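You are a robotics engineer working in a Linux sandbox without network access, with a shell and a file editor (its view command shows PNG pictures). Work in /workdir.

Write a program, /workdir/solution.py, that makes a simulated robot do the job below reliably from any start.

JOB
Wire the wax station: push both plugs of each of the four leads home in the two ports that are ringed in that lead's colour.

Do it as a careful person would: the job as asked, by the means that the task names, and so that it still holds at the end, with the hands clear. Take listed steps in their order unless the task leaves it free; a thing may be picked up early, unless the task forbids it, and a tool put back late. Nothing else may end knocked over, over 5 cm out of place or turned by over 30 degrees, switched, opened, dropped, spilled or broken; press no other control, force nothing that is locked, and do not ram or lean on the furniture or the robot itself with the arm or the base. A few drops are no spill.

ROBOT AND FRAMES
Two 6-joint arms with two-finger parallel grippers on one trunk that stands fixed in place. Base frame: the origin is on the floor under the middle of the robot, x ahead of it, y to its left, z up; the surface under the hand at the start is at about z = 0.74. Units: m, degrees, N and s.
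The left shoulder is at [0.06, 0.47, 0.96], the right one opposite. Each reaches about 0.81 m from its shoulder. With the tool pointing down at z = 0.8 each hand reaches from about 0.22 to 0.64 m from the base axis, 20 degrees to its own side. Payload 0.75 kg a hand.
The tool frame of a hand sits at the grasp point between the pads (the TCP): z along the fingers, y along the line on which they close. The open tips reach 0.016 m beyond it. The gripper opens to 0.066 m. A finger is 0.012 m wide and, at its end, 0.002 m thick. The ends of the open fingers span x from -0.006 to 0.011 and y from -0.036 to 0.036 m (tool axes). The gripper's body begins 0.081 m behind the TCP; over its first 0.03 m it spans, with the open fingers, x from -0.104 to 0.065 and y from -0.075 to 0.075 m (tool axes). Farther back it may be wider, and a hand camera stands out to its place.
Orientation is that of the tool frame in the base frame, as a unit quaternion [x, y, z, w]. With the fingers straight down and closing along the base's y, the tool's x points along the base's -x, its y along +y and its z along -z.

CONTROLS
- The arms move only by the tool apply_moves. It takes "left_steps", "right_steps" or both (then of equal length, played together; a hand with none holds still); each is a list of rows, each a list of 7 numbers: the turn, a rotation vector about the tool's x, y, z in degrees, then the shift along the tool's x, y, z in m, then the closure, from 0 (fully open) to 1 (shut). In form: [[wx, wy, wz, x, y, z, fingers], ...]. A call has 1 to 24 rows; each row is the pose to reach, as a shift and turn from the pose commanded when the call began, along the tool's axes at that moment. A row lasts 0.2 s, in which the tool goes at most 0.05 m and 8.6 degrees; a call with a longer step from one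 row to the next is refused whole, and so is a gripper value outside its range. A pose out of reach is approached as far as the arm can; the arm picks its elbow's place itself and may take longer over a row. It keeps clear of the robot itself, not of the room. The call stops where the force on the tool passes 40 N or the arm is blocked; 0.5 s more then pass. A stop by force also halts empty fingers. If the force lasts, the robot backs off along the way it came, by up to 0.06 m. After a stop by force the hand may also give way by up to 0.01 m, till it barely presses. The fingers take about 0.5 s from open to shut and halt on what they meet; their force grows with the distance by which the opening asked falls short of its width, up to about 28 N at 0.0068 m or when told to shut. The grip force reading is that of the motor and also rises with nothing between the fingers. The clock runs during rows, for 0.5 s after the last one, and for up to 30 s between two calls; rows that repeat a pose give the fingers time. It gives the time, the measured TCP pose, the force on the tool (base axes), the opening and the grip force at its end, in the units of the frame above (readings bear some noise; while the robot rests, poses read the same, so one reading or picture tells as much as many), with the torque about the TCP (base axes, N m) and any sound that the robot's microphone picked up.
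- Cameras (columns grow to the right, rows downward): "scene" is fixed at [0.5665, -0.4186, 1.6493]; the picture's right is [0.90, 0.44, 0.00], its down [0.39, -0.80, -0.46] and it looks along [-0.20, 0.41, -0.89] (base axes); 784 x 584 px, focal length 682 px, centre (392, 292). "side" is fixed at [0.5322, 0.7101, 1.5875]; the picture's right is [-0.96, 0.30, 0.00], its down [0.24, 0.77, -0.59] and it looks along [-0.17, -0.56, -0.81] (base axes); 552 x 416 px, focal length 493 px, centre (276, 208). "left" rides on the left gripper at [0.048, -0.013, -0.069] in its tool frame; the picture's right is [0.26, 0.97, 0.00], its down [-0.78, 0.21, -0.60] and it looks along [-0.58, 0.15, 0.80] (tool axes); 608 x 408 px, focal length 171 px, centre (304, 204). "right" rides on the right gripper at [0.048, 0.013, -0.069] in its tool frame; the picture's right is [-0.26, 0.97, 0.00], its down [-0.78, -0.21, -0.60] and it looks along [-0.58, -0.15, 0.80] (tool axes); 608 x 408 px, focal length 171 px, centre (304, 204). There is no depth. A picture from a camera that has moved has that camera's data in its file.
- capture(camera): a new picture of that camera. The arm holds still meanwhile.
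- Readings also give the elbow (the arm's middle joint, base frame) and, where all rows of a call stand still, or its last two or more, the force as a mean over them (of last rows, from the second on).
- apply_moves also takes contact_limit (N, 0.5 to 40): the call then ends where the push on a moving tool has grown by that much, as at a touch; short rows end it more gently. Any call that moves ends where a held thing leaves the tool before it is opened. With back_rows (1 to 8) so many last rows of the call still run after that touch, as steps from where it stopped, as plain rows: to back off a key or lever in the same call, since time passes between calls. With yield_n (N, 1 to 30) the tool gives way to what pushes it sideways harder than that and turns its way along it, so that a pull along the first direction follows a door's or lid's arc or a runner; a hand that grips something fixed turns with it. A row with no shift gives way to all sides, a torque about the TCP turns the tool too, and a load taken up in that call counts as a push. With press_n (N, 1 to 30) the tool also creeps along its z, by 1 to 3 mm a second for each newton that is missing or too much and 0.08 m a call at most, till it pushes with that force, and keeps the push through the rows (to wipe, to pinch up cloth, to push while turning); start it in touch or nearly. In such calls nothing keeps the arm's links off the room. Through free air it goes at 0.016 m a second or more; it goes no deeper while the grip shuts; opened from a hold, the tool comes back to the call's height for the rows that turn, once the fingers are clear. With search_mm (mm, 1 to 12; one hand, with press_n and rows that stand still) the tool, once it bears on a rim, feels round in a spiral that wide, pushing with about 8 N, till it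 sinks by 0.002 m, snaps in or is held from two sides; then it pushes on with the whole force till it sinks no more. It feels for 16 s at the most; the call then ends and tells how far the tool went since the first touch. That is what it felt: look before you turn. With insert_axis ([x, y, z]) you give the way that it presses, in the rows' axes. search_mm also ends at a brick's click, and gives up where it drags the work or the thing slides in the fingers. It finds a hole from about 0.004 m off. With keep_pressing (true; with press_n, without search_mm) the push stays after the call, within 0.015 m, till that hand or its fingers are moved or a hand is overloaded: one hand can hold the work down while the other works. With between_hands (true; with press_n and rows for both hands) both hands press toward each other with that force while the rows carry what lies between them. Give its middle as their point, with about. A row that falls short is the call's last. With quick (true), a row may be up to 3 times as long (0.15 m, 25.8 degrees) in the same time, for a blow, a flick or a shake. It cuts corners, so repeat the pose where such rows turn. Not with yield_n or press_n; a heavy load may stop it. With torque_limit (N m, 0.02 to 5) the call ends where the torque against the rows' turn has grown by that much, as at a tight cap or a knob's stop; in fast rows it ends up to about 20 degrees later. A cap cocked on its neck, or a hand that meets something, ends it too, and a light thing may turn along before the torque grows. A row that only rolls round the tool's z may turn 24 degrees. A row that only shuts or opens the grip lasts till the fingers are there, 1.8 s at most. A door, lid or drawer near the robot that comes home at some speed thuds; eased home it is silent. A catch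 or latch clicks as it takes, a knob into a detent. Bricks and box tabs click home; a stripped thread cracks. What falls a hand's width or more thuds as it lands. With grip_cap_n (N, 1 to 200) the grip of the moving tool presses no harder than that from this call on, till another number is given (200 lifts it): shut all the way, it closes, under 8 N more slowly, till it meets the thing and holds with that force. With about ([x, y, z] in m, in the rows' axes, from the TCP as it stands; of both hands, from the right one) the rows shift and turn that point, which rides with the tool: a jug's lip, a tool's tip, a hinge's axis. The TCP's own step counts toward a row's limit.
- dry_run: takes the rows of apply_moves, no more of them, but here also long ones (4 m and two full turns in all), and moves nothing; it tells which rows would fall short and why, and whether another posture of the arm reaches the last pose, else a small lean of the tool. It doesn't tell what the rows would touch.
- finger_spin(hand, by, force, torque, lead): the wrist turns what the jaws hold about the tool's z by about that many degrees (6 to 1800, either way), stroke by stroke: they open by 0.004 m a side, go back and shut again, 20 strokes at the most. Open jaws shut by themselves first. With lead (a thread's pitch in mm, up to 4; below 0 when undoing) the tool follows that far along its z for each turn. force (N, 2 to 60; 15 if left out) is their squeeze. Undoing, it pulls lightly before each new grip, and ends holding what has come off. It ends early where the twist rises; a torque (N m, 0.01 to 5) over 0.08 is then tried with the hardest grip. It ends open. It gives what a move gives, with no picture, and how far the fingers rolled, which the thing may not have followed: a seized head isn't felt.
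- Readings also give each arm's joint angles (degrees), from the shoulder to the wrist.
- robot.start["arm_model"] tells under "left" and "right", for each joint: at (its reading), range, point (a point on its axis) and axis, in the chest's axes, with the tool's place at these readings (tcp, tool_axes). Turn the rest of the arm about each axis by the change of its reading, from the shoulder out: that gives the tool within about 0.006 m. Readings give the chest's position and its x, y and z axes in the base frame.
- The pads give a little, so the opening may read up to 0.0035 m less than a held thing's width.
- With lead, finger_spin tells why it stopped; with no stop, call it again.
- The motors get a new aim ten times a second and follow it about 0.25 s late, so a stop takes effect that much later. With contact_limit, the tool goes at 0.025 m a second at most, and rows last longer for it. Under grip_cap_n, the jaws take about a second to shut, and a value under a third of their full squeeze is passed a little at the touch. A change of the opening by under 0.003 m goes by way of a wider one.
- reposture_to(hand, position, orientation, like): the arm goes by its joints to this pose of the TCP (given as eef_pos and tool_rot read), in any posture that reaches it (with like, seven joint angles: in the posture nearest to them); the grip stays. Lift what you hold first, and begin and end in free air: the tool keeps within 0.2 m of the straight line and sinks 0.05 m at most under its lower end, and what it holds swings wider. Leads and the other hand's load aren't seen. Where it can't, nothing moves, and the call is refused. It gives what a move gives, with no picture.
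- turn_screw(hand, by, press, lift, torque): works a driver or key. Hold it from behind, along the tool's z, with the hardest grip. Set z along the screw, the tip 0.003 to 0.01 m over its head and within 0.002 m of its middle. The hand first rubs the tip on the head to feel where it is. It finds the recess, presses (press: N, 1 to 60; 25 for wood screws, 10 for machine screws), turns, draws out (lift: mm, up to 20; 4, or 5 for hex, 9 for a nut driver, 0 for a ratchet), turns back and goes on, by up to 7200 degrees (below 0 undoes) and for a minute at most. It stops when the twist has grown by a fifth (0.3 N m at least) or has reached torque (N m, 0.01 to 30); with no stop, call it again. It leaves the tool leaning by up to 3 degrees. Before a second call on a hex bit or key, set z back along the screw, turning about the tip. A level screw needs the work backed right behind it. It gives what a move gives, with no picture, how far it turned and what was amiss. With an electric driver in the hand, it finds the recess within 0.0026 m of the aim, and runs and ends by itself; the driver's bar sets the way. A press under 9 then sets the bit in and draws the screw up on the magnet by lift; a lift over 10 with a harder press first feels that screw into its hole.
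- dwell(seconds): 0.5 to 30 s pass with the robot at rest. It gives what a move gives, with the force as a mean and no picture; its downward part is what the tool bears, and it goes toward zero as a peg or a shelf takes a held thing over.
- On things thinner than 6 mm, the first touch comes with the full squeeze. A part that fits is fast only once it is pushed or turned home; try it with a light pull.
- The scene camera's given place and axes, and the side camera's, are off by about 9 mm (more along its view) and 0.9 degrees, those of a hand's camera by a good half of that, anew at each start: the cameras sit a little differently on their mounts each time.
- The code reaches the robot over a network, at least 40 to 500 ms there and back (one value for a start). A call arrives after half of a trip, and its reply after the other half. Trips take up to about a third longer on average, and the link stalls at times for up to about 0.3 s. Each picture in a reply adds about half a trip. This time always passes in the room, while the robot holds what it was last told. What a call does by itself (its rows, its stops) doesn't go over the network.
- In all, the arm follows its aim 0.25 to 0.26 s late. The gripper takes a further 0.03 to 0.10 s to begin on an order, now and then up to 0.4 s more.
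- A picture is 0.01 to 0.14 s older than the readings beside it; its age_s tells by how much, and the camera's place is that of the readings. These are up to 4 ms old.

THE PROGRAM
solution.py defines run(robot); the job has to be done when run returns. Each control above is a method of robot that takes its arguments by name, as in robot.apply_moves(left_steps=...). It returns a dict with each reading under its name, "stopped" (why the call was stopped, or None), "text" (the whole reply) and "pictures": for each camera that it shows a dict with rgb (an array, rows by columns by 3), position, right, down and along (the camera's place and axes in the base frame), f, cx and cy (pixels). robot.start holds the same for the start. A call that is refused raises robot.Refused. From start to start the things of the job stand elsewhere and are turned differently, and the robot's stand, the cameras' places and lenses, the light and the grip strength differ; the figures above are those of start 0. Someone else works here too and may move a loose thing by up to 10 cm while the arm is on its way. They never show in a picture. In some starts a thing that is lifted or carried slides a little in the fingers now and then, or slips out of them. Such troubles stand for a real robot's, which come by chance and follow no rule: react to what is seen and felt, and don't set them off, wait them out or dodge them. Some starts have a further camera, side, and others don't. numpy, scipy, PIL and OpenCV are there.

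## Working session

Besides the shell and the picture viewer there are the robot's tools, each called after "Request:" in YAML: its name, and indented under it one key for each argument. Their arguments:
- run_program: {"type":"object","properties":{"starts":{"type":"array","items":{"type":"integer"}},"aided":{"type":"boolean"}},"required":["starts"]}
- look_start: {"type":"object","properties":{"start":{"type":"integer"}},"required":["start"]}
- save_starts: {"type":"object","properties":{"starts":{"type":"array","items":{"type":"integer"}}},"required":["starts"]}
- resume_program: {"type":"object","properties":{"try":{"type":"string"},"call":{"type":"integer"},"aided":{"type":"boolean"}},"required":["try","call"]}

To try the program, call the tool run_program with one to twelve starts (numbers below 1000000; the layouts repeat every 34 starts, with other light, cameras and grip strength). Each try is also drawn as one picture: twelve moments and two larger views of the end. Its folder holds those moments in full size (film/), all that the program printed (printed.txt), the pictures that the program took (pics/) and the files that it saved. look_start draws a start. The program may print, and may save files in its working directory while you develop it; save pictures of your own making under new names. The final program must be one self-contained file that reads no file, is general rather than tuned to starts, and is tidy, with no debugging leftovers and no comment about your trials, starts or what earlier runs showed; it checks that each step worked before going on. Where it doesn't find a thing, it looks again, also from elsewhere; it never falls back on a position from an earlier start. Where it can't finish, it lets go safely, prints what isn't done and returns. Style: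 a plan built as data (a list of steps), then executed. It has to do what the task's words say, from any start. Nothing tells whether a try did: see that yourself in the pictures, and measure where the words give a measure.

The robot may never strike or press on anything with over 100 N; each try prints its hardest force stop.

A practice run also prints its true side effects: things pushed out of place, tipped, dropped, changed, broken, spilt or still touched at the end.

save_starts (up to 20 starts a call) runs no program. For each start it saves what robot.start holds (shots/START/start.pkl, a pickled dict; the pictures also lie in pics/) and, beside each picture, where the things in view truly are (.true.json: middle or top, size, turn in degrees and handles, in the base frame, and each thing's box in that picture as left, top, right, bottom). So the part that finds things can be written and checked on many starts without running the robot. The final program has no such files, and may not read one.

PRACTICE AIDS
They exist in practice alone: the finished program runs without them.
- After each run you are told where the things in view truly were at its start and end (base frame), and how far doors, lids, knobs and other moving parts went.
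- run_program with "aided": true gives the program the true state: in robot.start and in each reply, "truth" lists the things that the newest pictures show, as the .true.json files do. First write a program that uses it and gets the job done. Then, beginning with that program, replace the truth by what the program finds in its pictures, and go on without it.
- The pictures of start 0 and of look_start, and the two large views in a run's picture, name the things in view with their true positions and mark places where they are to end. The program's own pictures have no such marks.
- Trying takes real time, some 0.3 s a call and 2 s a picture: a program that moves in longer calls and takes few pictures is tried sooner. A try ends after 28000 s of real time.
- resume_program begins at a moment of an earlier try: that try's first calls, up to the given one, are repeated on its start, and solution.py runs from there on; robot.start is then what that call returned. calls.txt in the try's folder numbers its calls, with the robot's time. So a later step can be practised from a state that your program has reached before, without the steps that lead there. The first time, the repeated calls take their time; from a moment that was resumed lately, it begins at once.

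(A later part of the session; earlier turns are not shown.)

```bash
cd /workdir; ls runs; ls runs/011*; cat runs/011*/dbg.txt | cut -c1-220 | head -420
```

```text
003_start0
004_start0
005_start0
005_start12
006_start0
007_start0
008_start0
009_start0
010_start0
011_start0
calls.txt
dbg.txt
film
film.png
log.pkl
pics
printed.txt
solution.py
[0 t=0 p=0] PLAN sight calibrate search |
[2 t=6 p=0]   went left [440. 400. 970.] off [-0.2  0.9 -5.5]
[4 t=8 p=1]   went left [360. 220. 920.] off [ 0.8 -0.1  1.2]
[6 t=12 p=2]   went left [360. 130. 830.] off [ 0.1 -1.8  0.3]
[8 t=14 p=3]   went left [360.  50. 920.] off [ 0.1 -0.6 -3.6]
[10 t=19 p=4]   went left [440. -30. 970.] off [-0.1 -2.4  1.9]
[12 t=23 p=5]   went left [360.  50. 870.] off [-0.8  2.3  0.2]
[14 t=27 p=6]   went left [430. 130. 920.] off [-1.4  2.7  0.6]
[16 t=30 p=7]   went left [ 320.  450. 1020.] off [-3.9 -2.   0.1]
[18 t=32 p=8]   went right [ 440. -400.  970.] off [-1.2  1.1 -7.1]
[20 t=34 p=9]   went right [ 360. -220.  920.] off [2.8 3.6 2.4]
[22 t=38 p=10]   went right [ 360. -130.  830.] off [0.5 2.5 0.7]
[24 t=41 p=11]   went right [360. -50. 920.] off [-0.9 -0.6 -2.1]
[26 t=45 p=12]   went right [440.  30. 970.] off [-0.4  1.   0.4]
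[28 t=49 p=13]   went right [360. -50. 870.] off [-0.3 -0.6  0. ]
[30 t=53 p=14]   went right [ 430. -130.  920.] off [-0.6 -1.8  0.8]
[32 t=56 p=15]   went right [ 320. -450. 1020.] off [-3.9 -0.5 -0.3]
[33 t=56 p=16] red [508.  354.6 787.9] 0.3 5
[33 t=56 p=16] yellow [508.5 294.7 787.9] 0.4 6
[33 t=56 p=16] yellow [509.8 138.8 787.9] 0.4 9
[33 t=56 p=16] red [510.3  82.7 787.8] 0.5 9
[33 t=56 p=16] green [510.8  26.6 787.8] 0.5 8
[33 t=56 p=16] blue [511.4 -29.5 787.8] 0.5 8
[33 t=56 p=16] blue [ 512.7 -165.6  787.6] 0.5 7
[33 t=56 p=16] green [ 514.  -295.8  787.5] 0.6 4
[33 t=56 p=16] [ 0.1 -0.4  0.1  1.1  0.8 -2.6] [-4.6 -6.5 -0.6] [-0.4 -0.   0. ]
[33 t=56 p=16] [-0.1 -0.2 -0.1  1.5 -0.8 -3. ] [-5.2  1.8  2. ] [-0.5 -0.2 -0.1]
[33 t=56 p=16] PLAN begin hover grasp lift seat let_go inspect | y[311, -193, 749]-87 g[402, -202, 748]-73 b[427, -266, 749]-84 r[381, -1, 749]-78 r[333, 488, 749]91 y[356, 279, 749]94 g[277, 270, 749]92 b[375, 220, 749]
[33 t=56 p=16] MOVE cost -1.81 b[427, -266, 749]-84 port y -0.166 hold [ 1.2  0.  12.8] tilt 30 roll 0 gap 0.024 seat 0 tail None crowd 0.01
[33 t=56 p=16] ** Blue plug, right hand: seat it.
[34 t=71 p=16]   went right [ 426. -261.  792.] off [ 0.3  4.6 -1.3]
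[35 t=71 p=17]   fit [ 3.7 -0.4  0.4] pitch -0.4 yaw -0.6 share 0.97
[38 t=78 p=17]   settled [ 0.9  0.9 -0.2] sag [-0.4 -0.5  0.6 -0.8  0.1  0.3] q [ 41.  42.  90. -27.  70. 142.]
[39 t=80 p=17]   down [1.4 0.4 2.2] F [-4.3, -0.2, 6.7]
[40 t=81 p=17]   gap 11.5
[42 t=86 p=17]   went right [ 464. -166.  799.] off [-0.6 -7.4 -1.8]
[43 t=86 p=18]   fit [-0.2 -0.   0.7] pitch 2.0 yaw -0.3 share 0.69
[43 t=86 p=18]   ring [ 0.  -0.2  0.3]
[46 t=93 p=18]   settled [0.2 0.6 0.1] sag [-0.  -0.3  0.1 -1.3 -0.   0.9] q [ 43.  34.  98. -38.  33.  74.]
[47 t=95 p=18]   feed 0.0 [-14.6  -0.    0.8] F [-5.7, -4.6, 1.2]
[48 t=96 p=18]   feed 0.0 [-11.5  -0.8   0.6] F [-5.3, -5.0, 1.5]
[49 t=97 p=18]   feed 0.0 [-9.1  0.3  0.4] F [-6.6, -4.7, 2.5]
[50 t=98 p=18]   feed 0.0 [-7.8  0.3  0.1] F [-9.2, -5.6, 4.1]
[51 t=99 p=18]   feed 4.0 [-7.4  0.4  0.1] F [-6.3, -1.2, 1.2]
[52 t=100 p=18]   feed 8.0 [-6.3  0.3  0.3] F [-9.4, -1.6, -1.3]
[53 t=102 p=18]   feed 12.0 [-5.9  0.4  0.3] F [-11.5, -1.4, -1.1]
[54 t=103 p=18]   feed 16.0 [-5.5  0.4  0. ] F [-14.0, -0.2, -2.3]
[55 t=104 p=18]   feed 20.0 [-2.7  0.1  0.7] F [-14.2, 0.6, -4.7]
[56 t=105 p=18] HEARD snap
[56 t=105 p=18]   feed 24.0 [-0.4  0.3  0.6] F [-22.1, -0.6, -3.9]
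[57 t=106 p=18]   feed 27.0 [-0.2  0.6  0.5] F [-27.5, -3.0, -1.8]
[61 t=110 p=19]   ring [ 0.  -0.1  0.1]
[61 t=110 p=19]   fit [ 1.  -0.3  0.1] pitch -0.5 yaw 1.2 share 0.77
[61 t=110 p=19] PLAN review | y[311, -193, 749]-87? g[402, -202, 748]-73? r[381, -1, 749]-78? r[333, 488, 749]91? y[356, 279, 749]94? g[277, 270, 749]92? b[375, 220, 749]96?
[63 t=117 p=19]   went left [309. 282. 865.] off [ 3.  -2.5  0.3]
[64 t=117 p=20] PLAN begin hover grasp lift seat let_go inspect | y[356, 283, 749]96 g[275, 273, 748]92 y[311, -193, 749]-87? g[402, -202, 748]-73? r[381, -1, 749]-78? r[333, 488, 749]91? b[375, 220, 749]96?
[64 t=117 p=20] MOVE cost 0.13 g[275, 273, 748]92 port y 0.027 hold [ 1.2  0.  12.8] tilt 30 roll 0 gap 0.024 seat -10 tail None crowd 0.00
[64 t=117 p=20] ** Green plug, left hand: seat it.
[65 t=124 p=20]   went left [275. 267. 792.] off [3.1 0.1 1.4]
[66 t=124 p=21]   fit [ 0.2 -0.1 -0.4] pitch -1.1 yaw 0.1 share 0.96
[68 t=128 p=21]   settled [ 0.6 -0.3  0.1] sag [-0.1 -0.4  0.7 -0.6 -0.   0.3] q [ -54.   30.  115.   18.   61. -156.]
[69 t=130 p=21]   down [0.5 0.  3.3] F [-4.3, 4.1, 10.5]
[70 t=131 p=21]   gap 11.6
[72 t=137 p=21]   went left [462.  28. 799.] off [ 0.5  2.2 -4.4]
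[73 t=137 p=22]   fit [-0.3 -0.2 -0.3] pitch 1.5 yaw 0.6 share 0.66
[73 t=137 p=22]   ring [0. 0. 0.]
[75 t=141 p=22]   settled [-1.3 -0.4  0. ] sag [-0.1 -0.7  0.7 -0.  -1.  -0.3] q [-53.  47.  73.  27.  37. -71.]
[76 t=143 p=22]   feed 0.0 [-14.5   0.3  -1.8] F [-4.8, 6.7, 2.9]
[77 t=144 p=22]   feed 0.0 [-12.1  -0.8  -1.2] F [-6.2, 7.7, 0.4]
[78 t=145 p=22]   feed 0.0 [-8.  -0.4 -0.3] F [-5.3, 6.4, 2.6]
[79 t=146 p=22]   feed 0.0 [-7.7 -0.8 -0.4] F [-7.8, 8.0, 4.1]
[80 t=147 p=22]   feed 4.0 [-6.1 -0.9  0.3] F [-1.8, -2.4, 2.4]
[81 t=148 p=22]   feed 8.0 [-5.8 -0.7  0.4] F [-11.3, 6.1, 0.2]
[82 t=150 p=22]   feed 12.0 [-4.6 -0.7  0.3] F [-14.7, 6.4, -0.7]
[83 t=151 p=22]   feed 16.0 [-3.9 -0.3  0.4] F [-17.5, 4.7, -1.3]
[84 t=152 p=22]   feed 20.0 [-1.1 -0.1  1. ] F [-16.7, 1.6, -3.5]
[85 t=153 p=22] HEARD snap
[85 t=153 p=22]   feed 24.0 [1.1 0.2 1.1] F [-24.6, 3.3, -2.5]
[86 t=154 p=22] STOP stopped in row 3 (left hand): the arm was blocked; the commanded pose is now the measured one
[86 t=154 p=22] TEXT ['stops so far: 1', 'stopped in row 3 (left hand): the arm was blocked; the commanded pose is now the measured one']
[86 t=154 p=22] ** The push failed: the left arm stopped in row 3 (left hand): the arm was blocked; the commanded pose is now the measured one.
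[87 t=155 p=22] TEXT ['stops so far: 1']
[87 t=155 p=22]   feed -0.0 [ 0.4 -0.3  1. ] F [12.9, -12.0, -7.1]
[88 t=157 p=22] TEXT ['stops so far: 1']
[88 t=157 p=22]   feed -0.0 [-1.5 -0.2  0.9] F [13.5, -12.9, -8.6]
[89 t=158 p=22] HEARD pop
[89 t=158 p=22] TEXT ['stops so far: 1']
[89 t=158 p=22]   feed -6.0 [-26.  -13.4  -2.1] F [3.6, -6.0, -2.2]
[90 t=159 p=22] TEXT ['stops so far: 1']
[90 t=159 p=22]   went left [462.  28. 800.] off [-1.8  3.5 -3.9]
[91 t=159 p=23]   fit [-0.4 -0.2 -0.4] pitch 1.4 yaw 0.5 share 0.64
[91 t=159 p=23]   ring [0. 0. 0.]
[92 t=162 p=23] TEXT ['stops so far: 1']
[93 t=164 p=23] TEXT ['stops so far: 1']
[93 t=164 p=23]   settled [0.6 0.7 0.1] sag [-0.2  0.1 -0.3  0.2 -0.  -0.4] q [-52.  47.  73.  27.  37. -71.]
[94 t=165 p=23] TEXT ['stops so far: 1']
[94 t=165 p=23]   feed 0.0 [-14.1  -0.9   1.5] F [-5.9, 7.7, 1.3]
[95 t=166 p=23] TEXT ['stops so far: 1']
[95 t=166 p=23]   feed 0.0 [-11.1  -1.2   1. ] F [-2.4, 1.9, 0.8]
[96 t=168 p=23] TEXT ['stops so far: 1']
[96 t=168 p=23]   feed 0.0 [-9.1 -0.5  0.7] F [-5.2, 6.3, 2.8]
[97 t=169 p=23] TEXT ['stops so far: 1']
[97 t=169 p=23]   feed 0.0 [-7.4 -0.6  0.9] F [-7.5, 7.8, 3.5]
[98 t=170 p=23] TEXT ['stops so far: 1']
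[98 t=170 p=23]   feed 4.0 [-6.6 -0.4  1. ] F [-4.3, 1.2, 0.7]
[99 t=171 p=23] TEXT ['stops so far: 1']
[99 t=171 p=23]   feed 8.0 [-6.4 -0.2  1.1] F [-10.1, 4.5, -0.3]
[100 t=172 p=23] TEXT ['stops so far: 1']
[100 t=172 p=23]   feed 12.0 [-4.8 -0.4  1. ] F [-10.4, 0.4, -2.6]
[101 t=173 p=23] TEXT ['stops so far: 1']
[101 t=173 p=23]   feed 16.0 [-4.4 -0.3  1. ] F [-15.9, 4.2, -3.2]
[102 t=175 p=23] HEARD snap
[102 t=175 p=23] TEXT ['stops so far: 1']
[102 t=175 p=23]   feed 20.0 [-0.7 -0.1  1.4] F [-16.1, 1.6, -3.2]
[103 t=176 p=23] TEXT ['stops so far: 1']
[103 t=176 p=23]   feed 23.0 [0.7 0.1 1.1] F [-24.8, 6.7, -0.5]
[104 t=177 p=23] TEXT ['stops so far: 1']
[105 t=178 p=23] TEXT ['stops so far: 1']
[106 t=180 p=23] TEXT ['stops so far: 1']
[107 t=180 p=24]   ring [ 0.  -0.2  0.1]
[107 t=180 p=24]   fit [ 0.9 -0.   0.1] pitch -0.2 yaw -0.1 share 0.66
[107 t=180 p=24] PLAN review | y[356, 283, 749]96? y[311, -193, 749]-87? g[402, -202, 748]-73? r[381, -1, 749]-78? r[333, 488, 749]91? b[375, 220, 749]96?
[108 t=185 p=24] TEXT ['stops so far: 1']
[108 t=185 p=24]   went left [365. 500. 865.] off [ 2.3 -3.4  0.2]
[109 t=185 p=25] PLAN begin hover grasp lift seat let_go inspect | r[333, 488, 748]91 y[356, 284, 750]95 y[311, -193, 749]-87? g[402, -202, 748]-73? r[381, -1, 749]-78? b[375, 220, 749]96?
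[109 t=185 p=25] MOVE cost 0.07 r[333, 488, 748]91 port y 0.355 hold [ 1.2  0.  12.8] tilt 30 roll 0 gap 0.024 seat 15 tail None crowd 0.00
[109 t=185 p=25] ** Red plug, left hand: seat it.
[110 t=191 p=25] TEXT ['stops so far: 1']
[110 t=191 p=25]   went left [333. 482. 792.] off [ 3.5 -3.6 -3.8]
[111 t=191 p=26]   fit [-0.1 -0.2 -0.4] pitch -0.9 yaw 0.2 share 0.98
[112 t=194 p=26] TEXT ['stops so far: 1']
[113 t=196 p=26] TEXT ['stops so far: 1']
[114 t=198 p=26] TEXT ['stops so far: 1']
[114 t=198 p=26]   settled [-0.2  1.   0.8] sag [ 0.1 -0.4  0.5  0.6  1.2 -0.6] q [ -17.   21.  134.   41.   44. -142.]
[115 t=199 p=26] TEXT ['stops so far: 1']
[115 t=199 p=26]   down [1.9 0.5 3.1] F [-6.1, -1.2, 14.6]
[116 t=201 p=26] TEXT ['stops so far: 1']
[116 t=201 p=26]   gap 11.7
[117 t=203 p=26] TEXT ['stops so far: 1']
[118 t=207 p=26] TEXT ['stops so far: 1']
[118 t=207 p=26]   went left [459. 351. 799.] off [-0.8  1.9 -0.3]
[119 t=207 p=27]   fit [-0.8 -0.1 -0.3] pitch 2.2 yaw 0.7 share 0.80
[119 t=207 p=27]   ring [0. 0. 0.]
[120 t=209 p=27] TEXT ['stops so far: 1']
[121 t=212 p=27] TEXT ['stops so far: 1']
[121 t=212 p=27]   settled [-0.2  0.5 -0.2] sag [-0.2 -0.2  0.2  1.   0.8 -0.8] q [-27.  24. 119.  55.  29. -69.]
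[122 t=213 p=27] TEXT ['stops so far: 1']
[122 t=213 p=27]   feed 0.0 [-14.7   1.   -0.6] F [-5.2, 1.4, 2.2]
[123 t=214 p=27] TEXT ['stops so far: 1']
[123 t=214 p=27]   feed 0.0 [-11.3   1.5   0.1] F [-4.2, 0.7, 1.2]
[124 t=215 p=27] TEXT ['stops so far: 1']
[124 t=215 p=27]   feed 0.0 [-9.1  1.3 -0.3] F [-4.7, 1.9, 0.6]
[125 t=216 p=27] TEXT ['stops so far: 1']
[125 t=216 p=27]   feed 0.0 [-8.2  1.  -1.2] F [-8.2, 0.9, 2.6]
[126 t=217 p=27] TEXT ['stops so far: 1']
[126 t=217 p=27]   feed 4.0 [-7.9  1.  -1.2] F [-6.1, -1.4, 1.7]
[127 t=218 p=27] TEXT ['stops so far: 1']
[127 t=218 p=27]   feed 8.0 [-7.1  0.  -0.4] F [-8.3, -1.6, 4.8]
[128 t=220 p=27] TEXT ['stops so far: 1']
[128 t=220 p=27]   feed 12.0 [-5.  -0.6  0.4] F [-7.3, -1.3, -3.7]
[129 t=221 p=27] TEXT ['stops so far: 1']
[129 t=221 p=27]   feed 16.0 [-3.8 -0.7  0.4] F [-15.4, 1.4, -0.3]
[130 t=222 p=27] TEXT ['stops so far: 1']
[130 t=222 p=27]   feed 20.0 [-3.3 -0.7  0.4] F [-16.4, 0.9, -4.3]
[131 t=223 p=27] HEARD snap
[131 t=223 p=27] TEXT ['stops so far: 1']
[131 t=223 p=27]   feed 24.0 [-0.7 -0.6  1.6] F [-16.3, 0.9, -4.5]
[132 t=224 p=27] TEXT ['stops so far: 1']
[132 t=224 p=27]   feed 27.0 [ 1.  -0.8  1.7] F [-24.7, 1.7, -3.3]
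[133 t=225 p=27] TEXT ['stops so far: 1']
[134 t=227 p=27] TEXT ['stops so far: 1']
[135 t=228 p=27] TEXT ['stops so far: 1']
[136 t=228 p=28]   ring [ 0.  -0.4 -0.2]
[136 t=228 p=28]   fit [1.1 0.4 0.2] pitch -0.8 yaw -1.0 share 0.59
[136 t=228 p=28] PLAN review | y[356, 284, 750]95? y[311, -193, 749]-87? g[402, -202, 748]-73? r[381, -1, 749]-78? b[375, 220, 749]96?
[137 t=232 p=28] TEXT ['stops so far: 1']
[137 t=232 p=28]   went left [413.  32. 861.] off [-2.8  5.2 -0.5]
[138 t=232 p=29] PLAN begin hover grasp lift lay_down let_go | r[381, -1, 749]-78 b[372, 222, 749]97 y[356, 284, 750]95? y[311, -193, 749]-87? g[402, -202, 748]-73?
[138 t=232 p=29] MOVE cost 1.49 b[372, 222, 749]97 port y -0.030 hold [ 1.2  0.  14.7] tilt 5 roll 0 gap 0.019 seat None tail None crowd 0.00
[138 t=232 p=29] ** Blue plug, left hand: lay it.
[139 t=239 p=29] TEXT ['stops so far: 1']
[139 t=239 p=29]   went left [372. 222. 796.] off [ 2.  -0.2  1.5]
[140 t=239 p=30]   fit [ 0.5 -0.3  0.2] pitch -0.3 yaw 0.8 share 0.92
[141 t=241 p=30] TEXT ['stops so far: 1']
[141 t=241 p=30]   settled [-0.6  0.6 -1.4] sag [-0.2  0.3 -0.8  0.3  1.  -0.5] q [ -40.   30.  106.    3.   47. -139.]
[142 t=242 p=30] TEXT ['stops so far: 1']
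[142 t=242 p=30]   down [ 2.8 -1.1  0.9] F [-4.2, 3.7, 2.0]
[143 t=244 p=30] TEXT ['stops so far: 1']
[143 t=244 p=30]   gap 11.5
[144 t=245 p=30] TEXT ['stops so far: 1']
[145 t=248 p=30] TEXT ['stops so far: 1']
[145 t=248 p=30]   went left [400. 200. 796.] off [ 2.6 -1.4  1.4]
[146 t=249 p=30] TEXT ['stops so far: 1']
[146 t=249 p=30]   down [ 4.9 -2.6  2.7] F [0.8, 0.3, 2.0]
[147 t=250 p=30] TEXT ['stops so far: 1']
[148 t=252 p=30] TEXT ['stops so far: 1']
[149 t=253 p=30] TEXT ['stops so far: 1']
[149 t=253 p=30] PLAN review | r[381, -1, 749]-78? y[356, 284, 750]95? y[311, -193, 749]-87? g[402, -202, 748]-73? b[400, 200, 749]90?
[150 t=258 p=30] TEXT ['stops so far: 1']
[150 t=258 p=30]   went left [432. 213. 865.] off [-1.9  0.6  1. ]
[151 t=258 p=31] PLAN begin hover grasp lift seat let_go inspect | y[356, 282, 748]95 b[403, 200, 748]92 r[381, -1, 749]-78? y[311, -193, 749]-87? g[402, -202, 748]-73?
[151 t=258 p=31] MOVE cost -0.43 b[403, 200, 748]92 port y -0.030 hold [ 1.2  0.  12.8] tilt 30 roll 0 gap 0.024 seat -25 tail None crowd 0.00
[151 t=258 p=31] ** Blue plug, left hand: seat it.
[152 t=264 p=31] TEXT ['stops so far: 1']
[152 t=264 p=31]   went left [403. 195. 792.] off [ 2.  -1.4  1.5]
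[153 t=264 p=32]   fit [ 0.6 -0.   0.1] pitch -0.5 yaw 0.1 share 0.96
[154 t=267 p=32] TEXT ['stops so far: 1']
[155 t=269 p=32] TEXT ['stops so far: 1']
[155 t=269 p=32]   settled [-0.1 -0.7 -0.1] sag [ 0.1  0.   0.1 -0.1  0.6  0. ] q [ -47.   48.   76.   18.   79. -144.]
[156 t=270 p=32] TEXT ['stops so far: 1']
[156 t=270 p=32]   down [ 0.1 -0.6  3.6] F [-6.8, 5.4, 8.0]
[157 t=272 p=32] TEXT ['stops so far: 1']
[157 t=272 p=32]   gap 11.4
[158 t=273 p=32] TEXT ['stops so far: 1']
[159 t=277 p=32] TEXT ['stops so far: 1']
[159 t=277 p=32]   went left [462. -25. 799.] off [-1.7  3.5 -2.6]
[160 t=277 p=33]   fit [ 0.  -0.2 -0.2] pitch 1.3 yaw 0.5 share 0.80
[160 t=277 p=33]   ring [0. 0. 0.]
[161 t=280 p=33] TEXT ['stops so far: 1']
[162 t=282 p=33] TEXT ['stops so far: 1']
[163 t=284 p=33] TEXT ['stops so far: 1']
[163 t=284 p=33]   settled [ 0.5 -0.1 -0.3] sag [-0.3  0.2 -0.6  0.5  0.3 -0.6] q [-53.  50.  71.  21.  24. -75.]
[164 t=285 p=33] TEXT ['stops so far: 1']
[164 t=285 p=33]   feed 0.0 [-14.6  -1.2   0.2] F [-6.1, 7.9, 1.9]
[165 t=286 p=33] TEXT ['stops so far: 1']
[165 t=286 p=33]   feed 0.0 [-12.9  -0.3  -0.3] F [-5.6, 8.0, 2.2]
[166 t=288 p=33] TEXT ['stops so far: 1']
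[166 t=288 p=33]   feed 0.0 [-9.2 -0.7 -0.4] F [-6.5, 6.4, 2.2]
[167 t=289 p=33] TEXT ['stops so far: 1']
[167 t=289 p=33]   feed 0.0 [-7.6 -0.9  0. ] F [-10.1, 11.1, 4.7]
[168 t=290 p=33] TEXT ['stops so far: 1']
[168 t=290 p=33]   feed 4.0 [-6.7 -0.8  0.3] F [-5.8, 2.7, 0.6]
[169 t=291 p=33] TEXT ['stops so far: 1']
[169 t=291 p=33]   feed 8.0 [-6.1 -0.6  0.3] F [-7.3, 0.8, -0.5]
[170 t=292 p=33] TEXT ['stops so far: 1']
[170 t=292 p=33]   feed 12.0 [-5.2 -0.4  0.7] F [-10.0, 0.6, -2.2]
[171 t=294 p=33] TEXT ['stops so far: 1']
[171 t=294 p=33]   feed 16.0 [-4.4 -0.4  0.8] F [-11.7, -1.6, -1.6]
[172 t=295 p=33] TEXT ['stops so far: 1']
[172 t=295 p=33]   feed 20.0 [-1.7  0.4  1.6] F [-14.3, -2.1, -3.3]
[173 t=296 p=33] STOP stopped in row 3 (left hand): the arm was blocked; the commanded pose is now the measured one
[173 t=296 p=33] HEARD snap
[173 t=296 p=33] TEXT ['stops so far: 2', 'stopped in row 3 (left hand): the arm was blocked; the commanded pose is now the measured one']
[173 t=296 p=33] ** The push failed: the left arm stopped in row 3 (left hand): the arm was blocked; the commanded pose is now the measured one.
[174 t=297 p=33] TEXT ['stops so far: 2']
[174 t=297 p=33]   feed -0.0 [-0.9  0.3  1.6] F [14.7, -16.2, -6.6]
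[175 t=298 p=33] TEXT ['stops so far: 2']
[175 t=298 p=33]   feed -0.0 [-2.5  0.4  1.9] F [13.9, -16.3, -7.3]
[176 t=300 p=33] HEARD pop
[176 t=300 p=33] TEXT ['stops so far: 2']
[176 t=300 p=33]   feed -6.0 [-30.4 -14.8  -1.6] F [4.5, -5.9, -1.2]
[177 t=301 p=33] TEXT ['stops so far: 2']
[177 t=301 p=33]   went left [462. -25. 799.] off [ 1.   5.2 -5.6]
[178 t=301 p=34]   fit [-0.4 -0.1 -0.4] pitch 0.5 yaw 0.2 share 0.82
[178 t=301 p=34]   ring [0. 0. 0.]
[179 t=304 p=34] TEXT ['stops so far: 2']
[180 t=306 p=34] TEXT ['stops so far: 2']
[180 t=306 p=34]   settled [-0.8 -0.2  0.2] sag [-0.3  0.2 -0.6  0.6  0.5 -0.8] q [-53.  50.  71.  24.  24. -78.]
[181 t=307 p=34] TEXT ['stops so far: 2']
[181 t=307 p=34]   feed 0.0 [-15.   -0.7   1.3] F [-5.5, 6.2, 1.0]
[182 t=308 p=34] TEXT ['stops so far: 2']
[182 t=308 p=34]   feed 0.0 [-12.4  -1.3   1.8] F [-7.1, 7.4, 2.2]
[183 t=309 p=34] TEXT ['stops so far: 2']
[183 t=309 p=34]   feed 0.0 [-8.9 -0.4  1.4] F [-6.9, 10.3, 3.0]
[184 t=310 p=34] TEXT ['stops so far: 2']
[184 t=310 p=34]   feed 0.0 [-7.5 -0.4  1.4] F [-9.7, 10.9, 3.9]
[185 t=312 p=34] TEXT ['stops so far: 2']
[185 t=312 p=34]   feed 4.0 [-7.  -0.1  1.6] F [-8.6, 6.6, 1.4]
[186 t=313 p=34] TEXT ['stops so far: 2']
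[186 t=313 p=34]   feed 8.0 [-5.7 -0.1  1.3] F [-10.8, 6.1, 0.8]
[187 t=314 p=34] TEXT ['stops so far: 2']
[187 t=314 p=34]   feed 12.0 [-5.1 -0.   1.7] F [-13.7, 4.8, 0.4]
[188 t=315 p=34] TEXT ['stops so far: 2']
[188 t=315 p=34]   feed 16.0 [-3.8  0.1  1.6] F [-14.6, 2.3, 0.4]
[189 t=316 p=34] HEARD snap
[189 t=316 p=34] TEXT ['stops so far: 2']
[189 t=316 p=34]   feed 20.0 [-0.7  0.4  1.9] F [-13.9, -1.2, -4.4]
[190 t=318 p=34] STOP stopped in row 3 (left hand): the arm was blocked; the commanded pose is now the measured one
[190 t=318 p=34] TEXT ['stops so far: 3', 'stopped in row 3 (left hand): the arm was blocked; the commanded pose is now the measured one']
[190 t=318 p=34] ** The push failed: the left arm stopped in row 3 (left hand): the arm was blocked; the commanded pose is now the measured one.
[191 t=319 p=34] TEXT ['stops so far: 3']
[191 t=319 p=34]   feed -0.0 [-1.4 -0.1  1.8] F [15.0, -15.2, -6.8]
[192 t=320 p=34] TEXT ['stops so far: 3']
[192 t=320 p=34]   feed -0.0 [-3.9  0.3  1.8] F [14.2, -17.3, -7.4]
[193 t=321 p=34] HEARD pop
[193 t=321 p=34] TEXT ['stops so far: 3']
[193 t=321 p=34]   feed -6.0 [-32.2 -12.1  -6.7] F [4.9, -7.5, -3.2]
[194 t=323 p=34] TEXT ['stops so far: 3']
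[194 t=323 p=34]   went left [463. -25. 799.] off [ 0.4  4.1 -5.3]
[195 t=323 p=35]   fit [-0.5 -0.2 -0.4] pitch -0.8 yaw 0.1 share 0.86
[195 t=323 p=35]   ring [0. 0. 0.]
[196 t=325 p=35] TEXT ['stops so far: 3']
[197 t=327 p=35] TEXT ['stops so far: 3']
[197 t=327 p=35]   settled [-0.7 -0.3  0.4] sag [-0.3  0.  -0.3  0.4  0.4 -0.3] q [-54.  50.  71.  28.  23. -82.]
[198 t=328 p=35] TEXT ['stops so far: 3']
[198 t=328 p=35]   feed 0.0 [-12.9   0.6  -1.1] F [-4.7, 7.2, 1.1]
[199 t=330 p=35] TEXT ['stops so far: 3']
[199 t=330 p=35]   feed 0.0 [-11.4  -0.5  -1.9] F [-3.9, 4.8, 1.4]
[200 t=331 p=35] TEXT ['stops so far: 3']
[200 t=331 p=35]   feed 0.0 [-9.2 -0.9 -1.2] F [-5.8, 8.0, 2.6]
[201 t=332 p=35] TEXT ['stops so far: 3']
[201 t=332 p=35]   feed 0.0 [-9.2 -2.5 -2.1] F [-8.3, 8.4, 3.6]
[202 t=333 p=35] TEXT ['stops so far: 3']
[202 t=333 p=35]   feed 4.0 [-9.1 -2.8 -1.9] F [-0.2, -3.9, -0.1]
[203 t=334 p=35] TEXT ['stops so far: 3']
[203 t=334 p=35]   feed 8.0 [-9.  -2.7 -2. ] F [-3.5, -5.9, -0.4]
[204 t=335 p=35] TEXT ['stops so far: 3']
[204 t=335 p=35]   feed 12.0 [-8.7 -2.8 -2. ] F [-8.8, -4.6, 0.3]
[205 t=336 p=35] TEXT ['stops so far: 3']
[205 t=336 p=35]   feed 16.0 [-8.7 -3.2 -2.3] F [-13.3, -2.7, 1.1]
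[206 t=338 p=35] TEXT ['stops so far: 3']
[206 t=338 p=35]   feed 20.0 [-8.7 -2.7 -2. ] F [-17.4, -1.6, -1.1]
[207 t=339 p=35] STOP stopped in row 3 (left hand): the arm was blocked; the commanded pose is now the measured one
[207 t=339 p=35] TEXT ['stops so far: 4', 'stopped in row 3 (left hand): the arm was blocked; the commanded pose is now the measured one']
[207 t=339 p=35] ** The push failed: the left arm stopped in row 3 (left hand): the arm was blocked; the commanded pose is now the measured one.
[208 t=340 p=35] TEXT ['stops so far: 4']
[208 t=340 p=35]   feed -0.0 [-16.8  -1.   -7.6] F [6.0, -7.8, -4.4]
[209 t=342 p=35] TEXT ['stops so far: 4']
[209 t=342 p=35]   went left [462. -25. 799.] off [ 0.1  1.8 -4.2]
[210 t=342 p=36]   fit [-0.5 -0.2 -0.4] pitch -0.7 yaw 0.2 share 0.87
[210 t=342 p=36]   ring [0. 0. 0.]
[211 t=344 p=36] TEXT ['stops so far: 4']
[212 t=346 p=36] TEXT ['stops so far: 4']
[213 t=348 p=36] TEXT ['stops so far: 4']
[213 t=348 p=36]   settled [-0.3 -0.8 -0.1] sag [-0.3 -0.  -0.1  0.3 -0.1 -0.5] q [-54.  50.  72.  29.  23. -82.]
[214 t=350 p=36] TEXT ['stops so far: 4']
[214 t=350 p=36]   feed 0.0 [-13.9   2.6  -0.5] F [-5.7, 7.7, 1.5]
[215 t=351 p=36] TEXT ['stops so far: 4']
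[215 t=351 p=36]   feed 0.0 [-12.    1.8  -0. ] F [-4.7, 6.1, 2.0]
[216 t=352 p=36] TEXT ['stops so far: 4']
[216 t=352 p=36]   feed 0.0 [-9.2  1.1  0.2] F [-6.6, 7.2, 2.8]
[217 t=353 p=36] TEXT ['stops so far: 4']
[217 t=353 p=36]   feed 0.0 [-8.5 -0.3  0.9] F [-7.6, 8.6, 4.8]
[218 t=354 p=36] TEXT ['stops so far: 4']
[218 t=354 p=36]   feed 4.0 [-7.6 -0.1  1.1] F [-4.3, 0.5, 0.9]
[219 t=356 p=36] TEXT ['stops so far: 4']
[219 t=356 p=36]   feed 8.0 [-7.1  0.   1.1] F [-6.5, 0.3, -0.9]
[220 t=357 p=36] TEXT ['stops so far: 4']
[220 t=357 p=36]   feed 12.0 [-6.3  0.1  1.3] F [-10.0, -0.7, -1.1]
[221 t=358 p=36] TEXT ['stops so far: 4']
[221 t=358 p=36]   feed 16.0 [-5.1  0.   1.4] F [-12.6, -0.7, -1.1]
[222 t=359 p=36] TEXT ['stops so far: 4']
[222 t=359 p=36]   feed 20.0 [-4.5  0.4  1.5] F [-16.3, 0.6, -2.2]
[223 t=360 p=36] STOP stopped in row 3 (left hand): the arm was blocked; the commanded pose is now the measured one
[223 t=360 p=36] HEARD snap
[223 t=360 p=36] TEXT ['stops so far: 5', 'stopped in row 3 (left hand): the arm was blocked; the commanded pose is now the measured one']
[223 t=360 p=36] ** The push failed: the left arm stopped in row 3 (left hand): the arm was blocked; the commanded pose is now the measured one.
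[224 t=361 p=36] TEXT ['stops so far: 5']
[224 t=361 p=36]   feed -0.0 [-3.2  0.8  2.8] F [16.0, -15.6, -8.1]
[225 t=363 p=36] TEXT ['stops so far: 5']
[225 t=363 p=36]   feed -0.0 [-4.4  1.5  4.8] F [14.6, -14.0, -7.7]
[226 t=364 p=36] HEARD pop
[226 t=364 p=36] TEXT ['stops so far: 5']
[226 t=364 p=36]   feed -6.0 [-35.1 -13.8   0. ] F [4.7, -6.5, -3.0]
[227 t=365 p=36] TEXT ['stops so far: 5']
[227 t=365 p=36]   went left [463. -25. 799.] off [-0.7  3.8 -3. ]
[228 t=365 p=37]   fit [ 0.7 -0.1  0.2] pitch -0.7 yaw 0.2 share 0.54
[228 t=365 p=37]   ring [0. 0. 0.]
[229 t=368 p=37] TEXT ['stops so far: 5']
[230 t=370 p=37] TEXT ['stops so far: 5']
[230 t=370 p=37]   settled [ 0.4 -0.3 -0.1] sag [-0.1 -0.1  0.1  0.4 -0.5 -0.3] q [-54.  50.  71.  28.  24. -82.]
[231 t=371 p=37] TEXT ['stops so far: 5']
[231 t=371 p=37]   feed 0.0 [-13.8  -1.6   0. ] F [-5.8, 8.3, 1.6]
[232 t=372 p=37] TEXT ['stops so far: 5']
[232 t=372 p=37]   feed 0.0 [-10.9  -1.8   0. ] F [-5.5, 7.2, 2.8]
[233 t=374 p=37] TEXT ['stops so far: 5']
[233 t=374 p=37]   feed 0.0 [-8.8 -2.1 -1. ] F [-7.1, 7.7, 2.3]
[234 t=375 p=37] TEXT ['stops so far: 5']
[234 t=375 p=37]   feed 0.0 [-8.9 -3.1 -1.8] F [-7.4, 7.3, 2.7]
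[235 t=376 p=37] TEXT ['stops so far: 5']
[235 t=376 p=37]   feed 4.0 [-8.9 -3.7 -1.9] F [-0.3, -4.7, 0.6]
[236 t=377 p=37] TEXT ['stops so far: 5']
[236 t=377 p=37]   feed 8.0 [-8.8 -3.3 -2.3] F [-5.6, -3.2, -0.4]
[237 t=378 p=37] TEXT ['stops so far: 5']
[237 t=378 p=37]   feed 12.0 [-8.6 -3.3 -2.3] F [-6.0, -5.5, 0.8]
[238 t=379 p=37] TEXT ['stops so far: 5']
[238 t=379 p=37]   feed 16.0 [-8.7 -3.2 -2.2] F [-11.4, -4.5, -2.0]
[239 t=380 p=37] TEXT ['stops so far: 5']
[239 t=380 p=37]   feed 20.0 [-7.4 -1.2 -2.5] F [-15.4, -3.6, 0.7]
[240 t=382 p=37] STOP stopped in row 3 (left hand): the arm was blocked; the commanded pose is now the measured one
[240 t=382 p=37] TEXT ['stops so far: 6', 'stopped in row 3 (left hand): the arm was blocked; the commanded pose is now the measured one']
[240 t=382 p=37] ** The push failed: the left arm stopped in row 3 (left hand): the arm was blocked; the commanded pose is now the measured one.
[241 t=383 p=37] TEXT ['stops so far: 6']
[241 t=383 p=37]   feed -0.0 [-15.7  -0.2  -8.2] F [6.5, -8.0, -3.7]
[241 t=383 p=37] ** Step 'seat' failed: the plug does not go in.
[242 t=386 p=37] TEXT ['stops so far: 6']
[242 t=386 p=37]   went left [334. -20. 792.] off [ 1.8  4.5 -1.5]
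[243 t=387 p=37] TEXT ['stops so far: 6']
[243 t=387 p=37]   down [ 4.7 -1.6  4.4] F [-3.7, 8.4, 5.1]
[244 t=388 p=37] TEXT ['stops so far: 6']
[245 t=390 p=37] TEXT ['stops so far: 6']
[246 t=391 p=37] TEXT ['stops so far: 6']
[246 t=391 p=37] PLAN review | y[356, 282, 748]95? r[381, -1, 749]-78? y[311, -193, 749]-87? g[402, -202, 748]-73? b[340, -20, 749]0?
[247 t=395 p=37] TEXT ['stops so far: 6']
[247 t=395 p=37]   went left [372.  13. 861.] off [-1.6 -0.  -1.6]
[248 t=395 p=38] PLAN begin hover grasp lift seat let_go inspect | r[378, -2, 749]-62 y[305, -196, 750]-74 b[342, -20, 750]-12 y[356, 282, 748]95? g[402, -202, 748]-73?
[248 t=395 p=38] MOVE cost 0.41 b[342, -20, 750]-12 port y -0.030 hold [-1.4  0.  14.3] tilt 30 roll 0 gap 0.024 seat 10 tail None crowd 0.00
[248 t=395 p=38] ** Blue plug, right hand: seat it.
[249 t=401 p=38] TEXT ['stops so far: 6']
[250 t=405 p=38] TEXT ['stops so far: 6']
[250 t=405 p=38]   went right [334. -18. 794.] off [ 1.2  3.3 -1. ]
[251 t=405 p=39]   fit [1.4 0.4 2.6] pitch 1.7 yaw 0.1 share 0.96
[252 t=407 p=39] TEXT ['stops so far: 6']
[253 t=409 p=39] TEXT ['stops so far: 6']
[254 t=412 p=39] TEXT ['stops so far: 6']
[254 t=412 p=39]   settled [ 0.2 -0.7 -0.3] sag [-0.2 -0.3  0.2 -0.   0.1  0. ] q [ 69.  47.  79. -38.  57. 105.]
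[255 t=413 p=39] TEXT ['stops so far: 6']
[255 t=413 p=39]   down [ 0.5 -0.6 -1.3] F [-2.5, -7.3, 3.2]
[256 t=414 p=39] TEXT ['stops so far: 6']
[256 t=414 p=39]   gap 11.8
[257 t=416 p=39] TEXT ['stops so far: 6']
[258 t=418 p=39] TEXT ['stops so far: 6']
[258 t=418 p=39]   went right [459. -32. 800.] off [ 1.2 -2.2 -3.2]
[259 t=418 p=40]   fit [ 0.7 -0.8  2.9] pitch 5.3 yaw -0.1 share 0.74
[259 t=418 p=40]   ring [ 0.  -0.   0.1]
[260 t=421 p=40] TEXT ['stops so far: 6']
[261 t=423 p=40] TEXT ['stops so far: 6']
[261 t=423 p=40]   settled [-1.  -0.4 -0.3] sag [ 0.  -0.4  0.1 -0.9 -0.3  0.8] q [ 51.  47.  73. -22.  40.  69.]
[262 t=424 p=40] TEXT ['stops so far: 6']
[262 t=424 p=40]   feed 0.0 [-15.4  -0.    0.5] F [-5.7, -7.2, 1.7]
```

```bash
cd /workdir; cat dev/lib.py dev/lg.py dev/blk.py; nproc; free -g
```

```text
import sys,glob,pickle,types,os
import numpy as np, cv2
np.set_printoptions(precision=4,suppress=True,linewidth=200)
exec(''.join(open(f).read() for f in sorted(glob.glob('/workdir/src/*.py'))))
def rundir(r): return sorted(glob.glob(f'/workdir/runs/{r}*'))[0]
def load(r):
    L=pickle.load(open(rundir(r)+'/log.pkl','rb')); P=[None]; last=L['start']
    for name,kw,e in L['log']:
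        if 'left_eef_pos' in e: last=e
        for c,p in e['pictures'].items(): P.append((c,p,last))
    L['P']=P; return L
def pic(L,i):
    c,p,last=L['P'][i]; return dict(p,rgb=cv2.imdecode(p['rgb'],1))
def mkview(L,i,errors=None):
    c,p,last=L['P'][i]; s=1 if c=='left' else -1
    arm=Arm(types.SimpleNamespace(start=last),s); arm.errors=(errors or L['extra']['errors'])[s]
    v=View(arm,pic(L,i)); arm.joints=v.joints; return v
def sheet(ims,nc,out='/workdir/dev/a.png'):
    ims=list(ims)
    while len(ims)%nc: ims.append(ims[0]*0)
    cv2.imwrite(out,np.vstack([np.hstack(ims[i:i+nc]) for i in range(0,len(ims),nc)]))
def track(L):
    """commanded and measured joints after each move"""
    st=L['start']; cmd={}; out=[]
    def meas(e,h): return np.array(e[h+'_eef_pos']),Rotation.from_quat(e[h+'_tool_rot']).as_matrix()
    for h in ('left','right'): cmd[h]=meas(st,h)
    for i,(name,kw,e) in enumerate(L['log'],1):
        for h,s in (('left',1),('right',-1)):
            if name=='apply_moves' and h+'_steps' in kw:
                r=np.array(kw[h+'_steps'][-1]); p,R=cmd[h]; cmd[h]=(p+R@r[3:6],R@rot(r[:3]*DEG))
                out.append(dict(i=i,s=s,aim=inverse(s,*cmd[h]),q=inverse(s,*meas(e,h)),F=np.array(e[h+'_force']),T=np.array(e[h+'_torque']),n=len(kw[h+'_steps'])))
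    return out
def jac(s,q):
    p,R=forward(s,q); P,Rs=forward(s,q+1e-6*np.eye(6)); return np.r_[(P-p).T,Rotation.from_matrix(Rs@R.T).as_rotvec().T]/1e-6
def overlay(v,c,F,half=45,sc=4,label='',draw=True):
    m=np.round(v.project(c)).astype(int); im=(v.rgb[:,:,::-1]*255).astype(np.uint8); im=cv2.copyMakeBorder(im,half,half,half,half,0)
    m=np.clip(m,0,[607,407]); im=cv2.resize(im[m[1]:m[1]+2*half,m[0]:m[0]+2*half],None,fx=sc,fy=sc,interpolation=cv2.INTER_CUBIC)
    for S in (PLUG_BODY,PLUG_BOOT) if draw else ():
        uv=v.project(c+S@F.T); h=cv2.convexHull(np.float32((uv-m+half+0.5)*sc-0.5))
        cv2.polylines(im,[np.int32(h*16)],True,(255,0,255),1,cv2.LINE_AA,4)
    im=im[::-1,::-1].copy(); cv2.putText(im,label,(5,20),0,0.6,(0,255,255),2); return im
"""lg.py run scale ncol crop(x0,y0,x1,y1|-) picture numbers..."""
exec(open('/workdir/dev/lib.py').read())
L=load(sys.argv[1]); sc=float(sys.argv[2]); nc=int(sys.argv[3]); crop=sys.argv[4]; ims=[]
idx=[k for a in sys.argv[5:] for k in (range(int(a.split('-')[0]),int(a.split('-')[1])+1) if '-' in a else [int(a)])]
for i in idx:
    n=L['P'][i][0]; im=pic(L,i)['rgb'][:,:,::-1]
    im=im[::-1,::-1] if n in('left','right') else cv2.resize(im,(608,408))
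    if crop!='-': x0,y0,x1,y1=map(int,crop.split(',')); im=im[y0:y1,x0:x1]
    im=cv2.resize(im,None,fx=sc,fy=sc,interpolation=cv2.INTER_CUBIC if sc>1 else cv2.INTER_AREA)
    cv2.putText(im,str(i),(5,20),0,0.7,(0,255,255),2); ims.append(im)
sheet(ims,nc)
exec(open('/workdir/dev/lib.py').read())
L=load(sys.argv[1]); st=L['start']; cmd={}; prev={}
def meas(e,h): return np.array(e[h+'_eef_pos']),Rotation.from_quat(e[h+'_tool_rot']).as_matrix()
for h in ('left','right'): cmd[h]=prev[h]=meas(st,h)
out=[]
for i,(name,kw,e) in enumerate(L['log'],1):
    for h,s in (('left',1),('right',-1)):
        if name=='apply_moves' and h+'_steps' in kw:
            r=np.array(kw[h+'_steps'][-1]); p,R=cmd[h]; c=(p+R@r[3:6],R@rot(r[:3]*DEG)); m=meas(e,h); cmd[h]=m if e['stopped'] else c
            d=norm(c[0]-m[0]); 
            if d>0.045: out.append((d,f"{i} {h[0]} {'STOP' if e['stopped'] else '    '} d {d*1000:.0f} dprev {norm(c[0]-prev[h][0])*1000:.0f} step {norm(c[0]-p)*1000:.0f} moved {norm(m[0]-prev[h][0])*1000:.1f} rot {Rotation.from_matrix(c[1]@m[1].T).magnitude()/DEG:.1f} dq {np.round((inverse(s,*c)-inverse(s,*m))/DEG,1)} F {e[h+'_force']}"))
            prev[h]=m
for d,l in sorted(out): print(l)
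2
               total        used        free      shared  buff/cache   available
Mem:               3           0           3           0           0           3
Swap:              0           0           0
```

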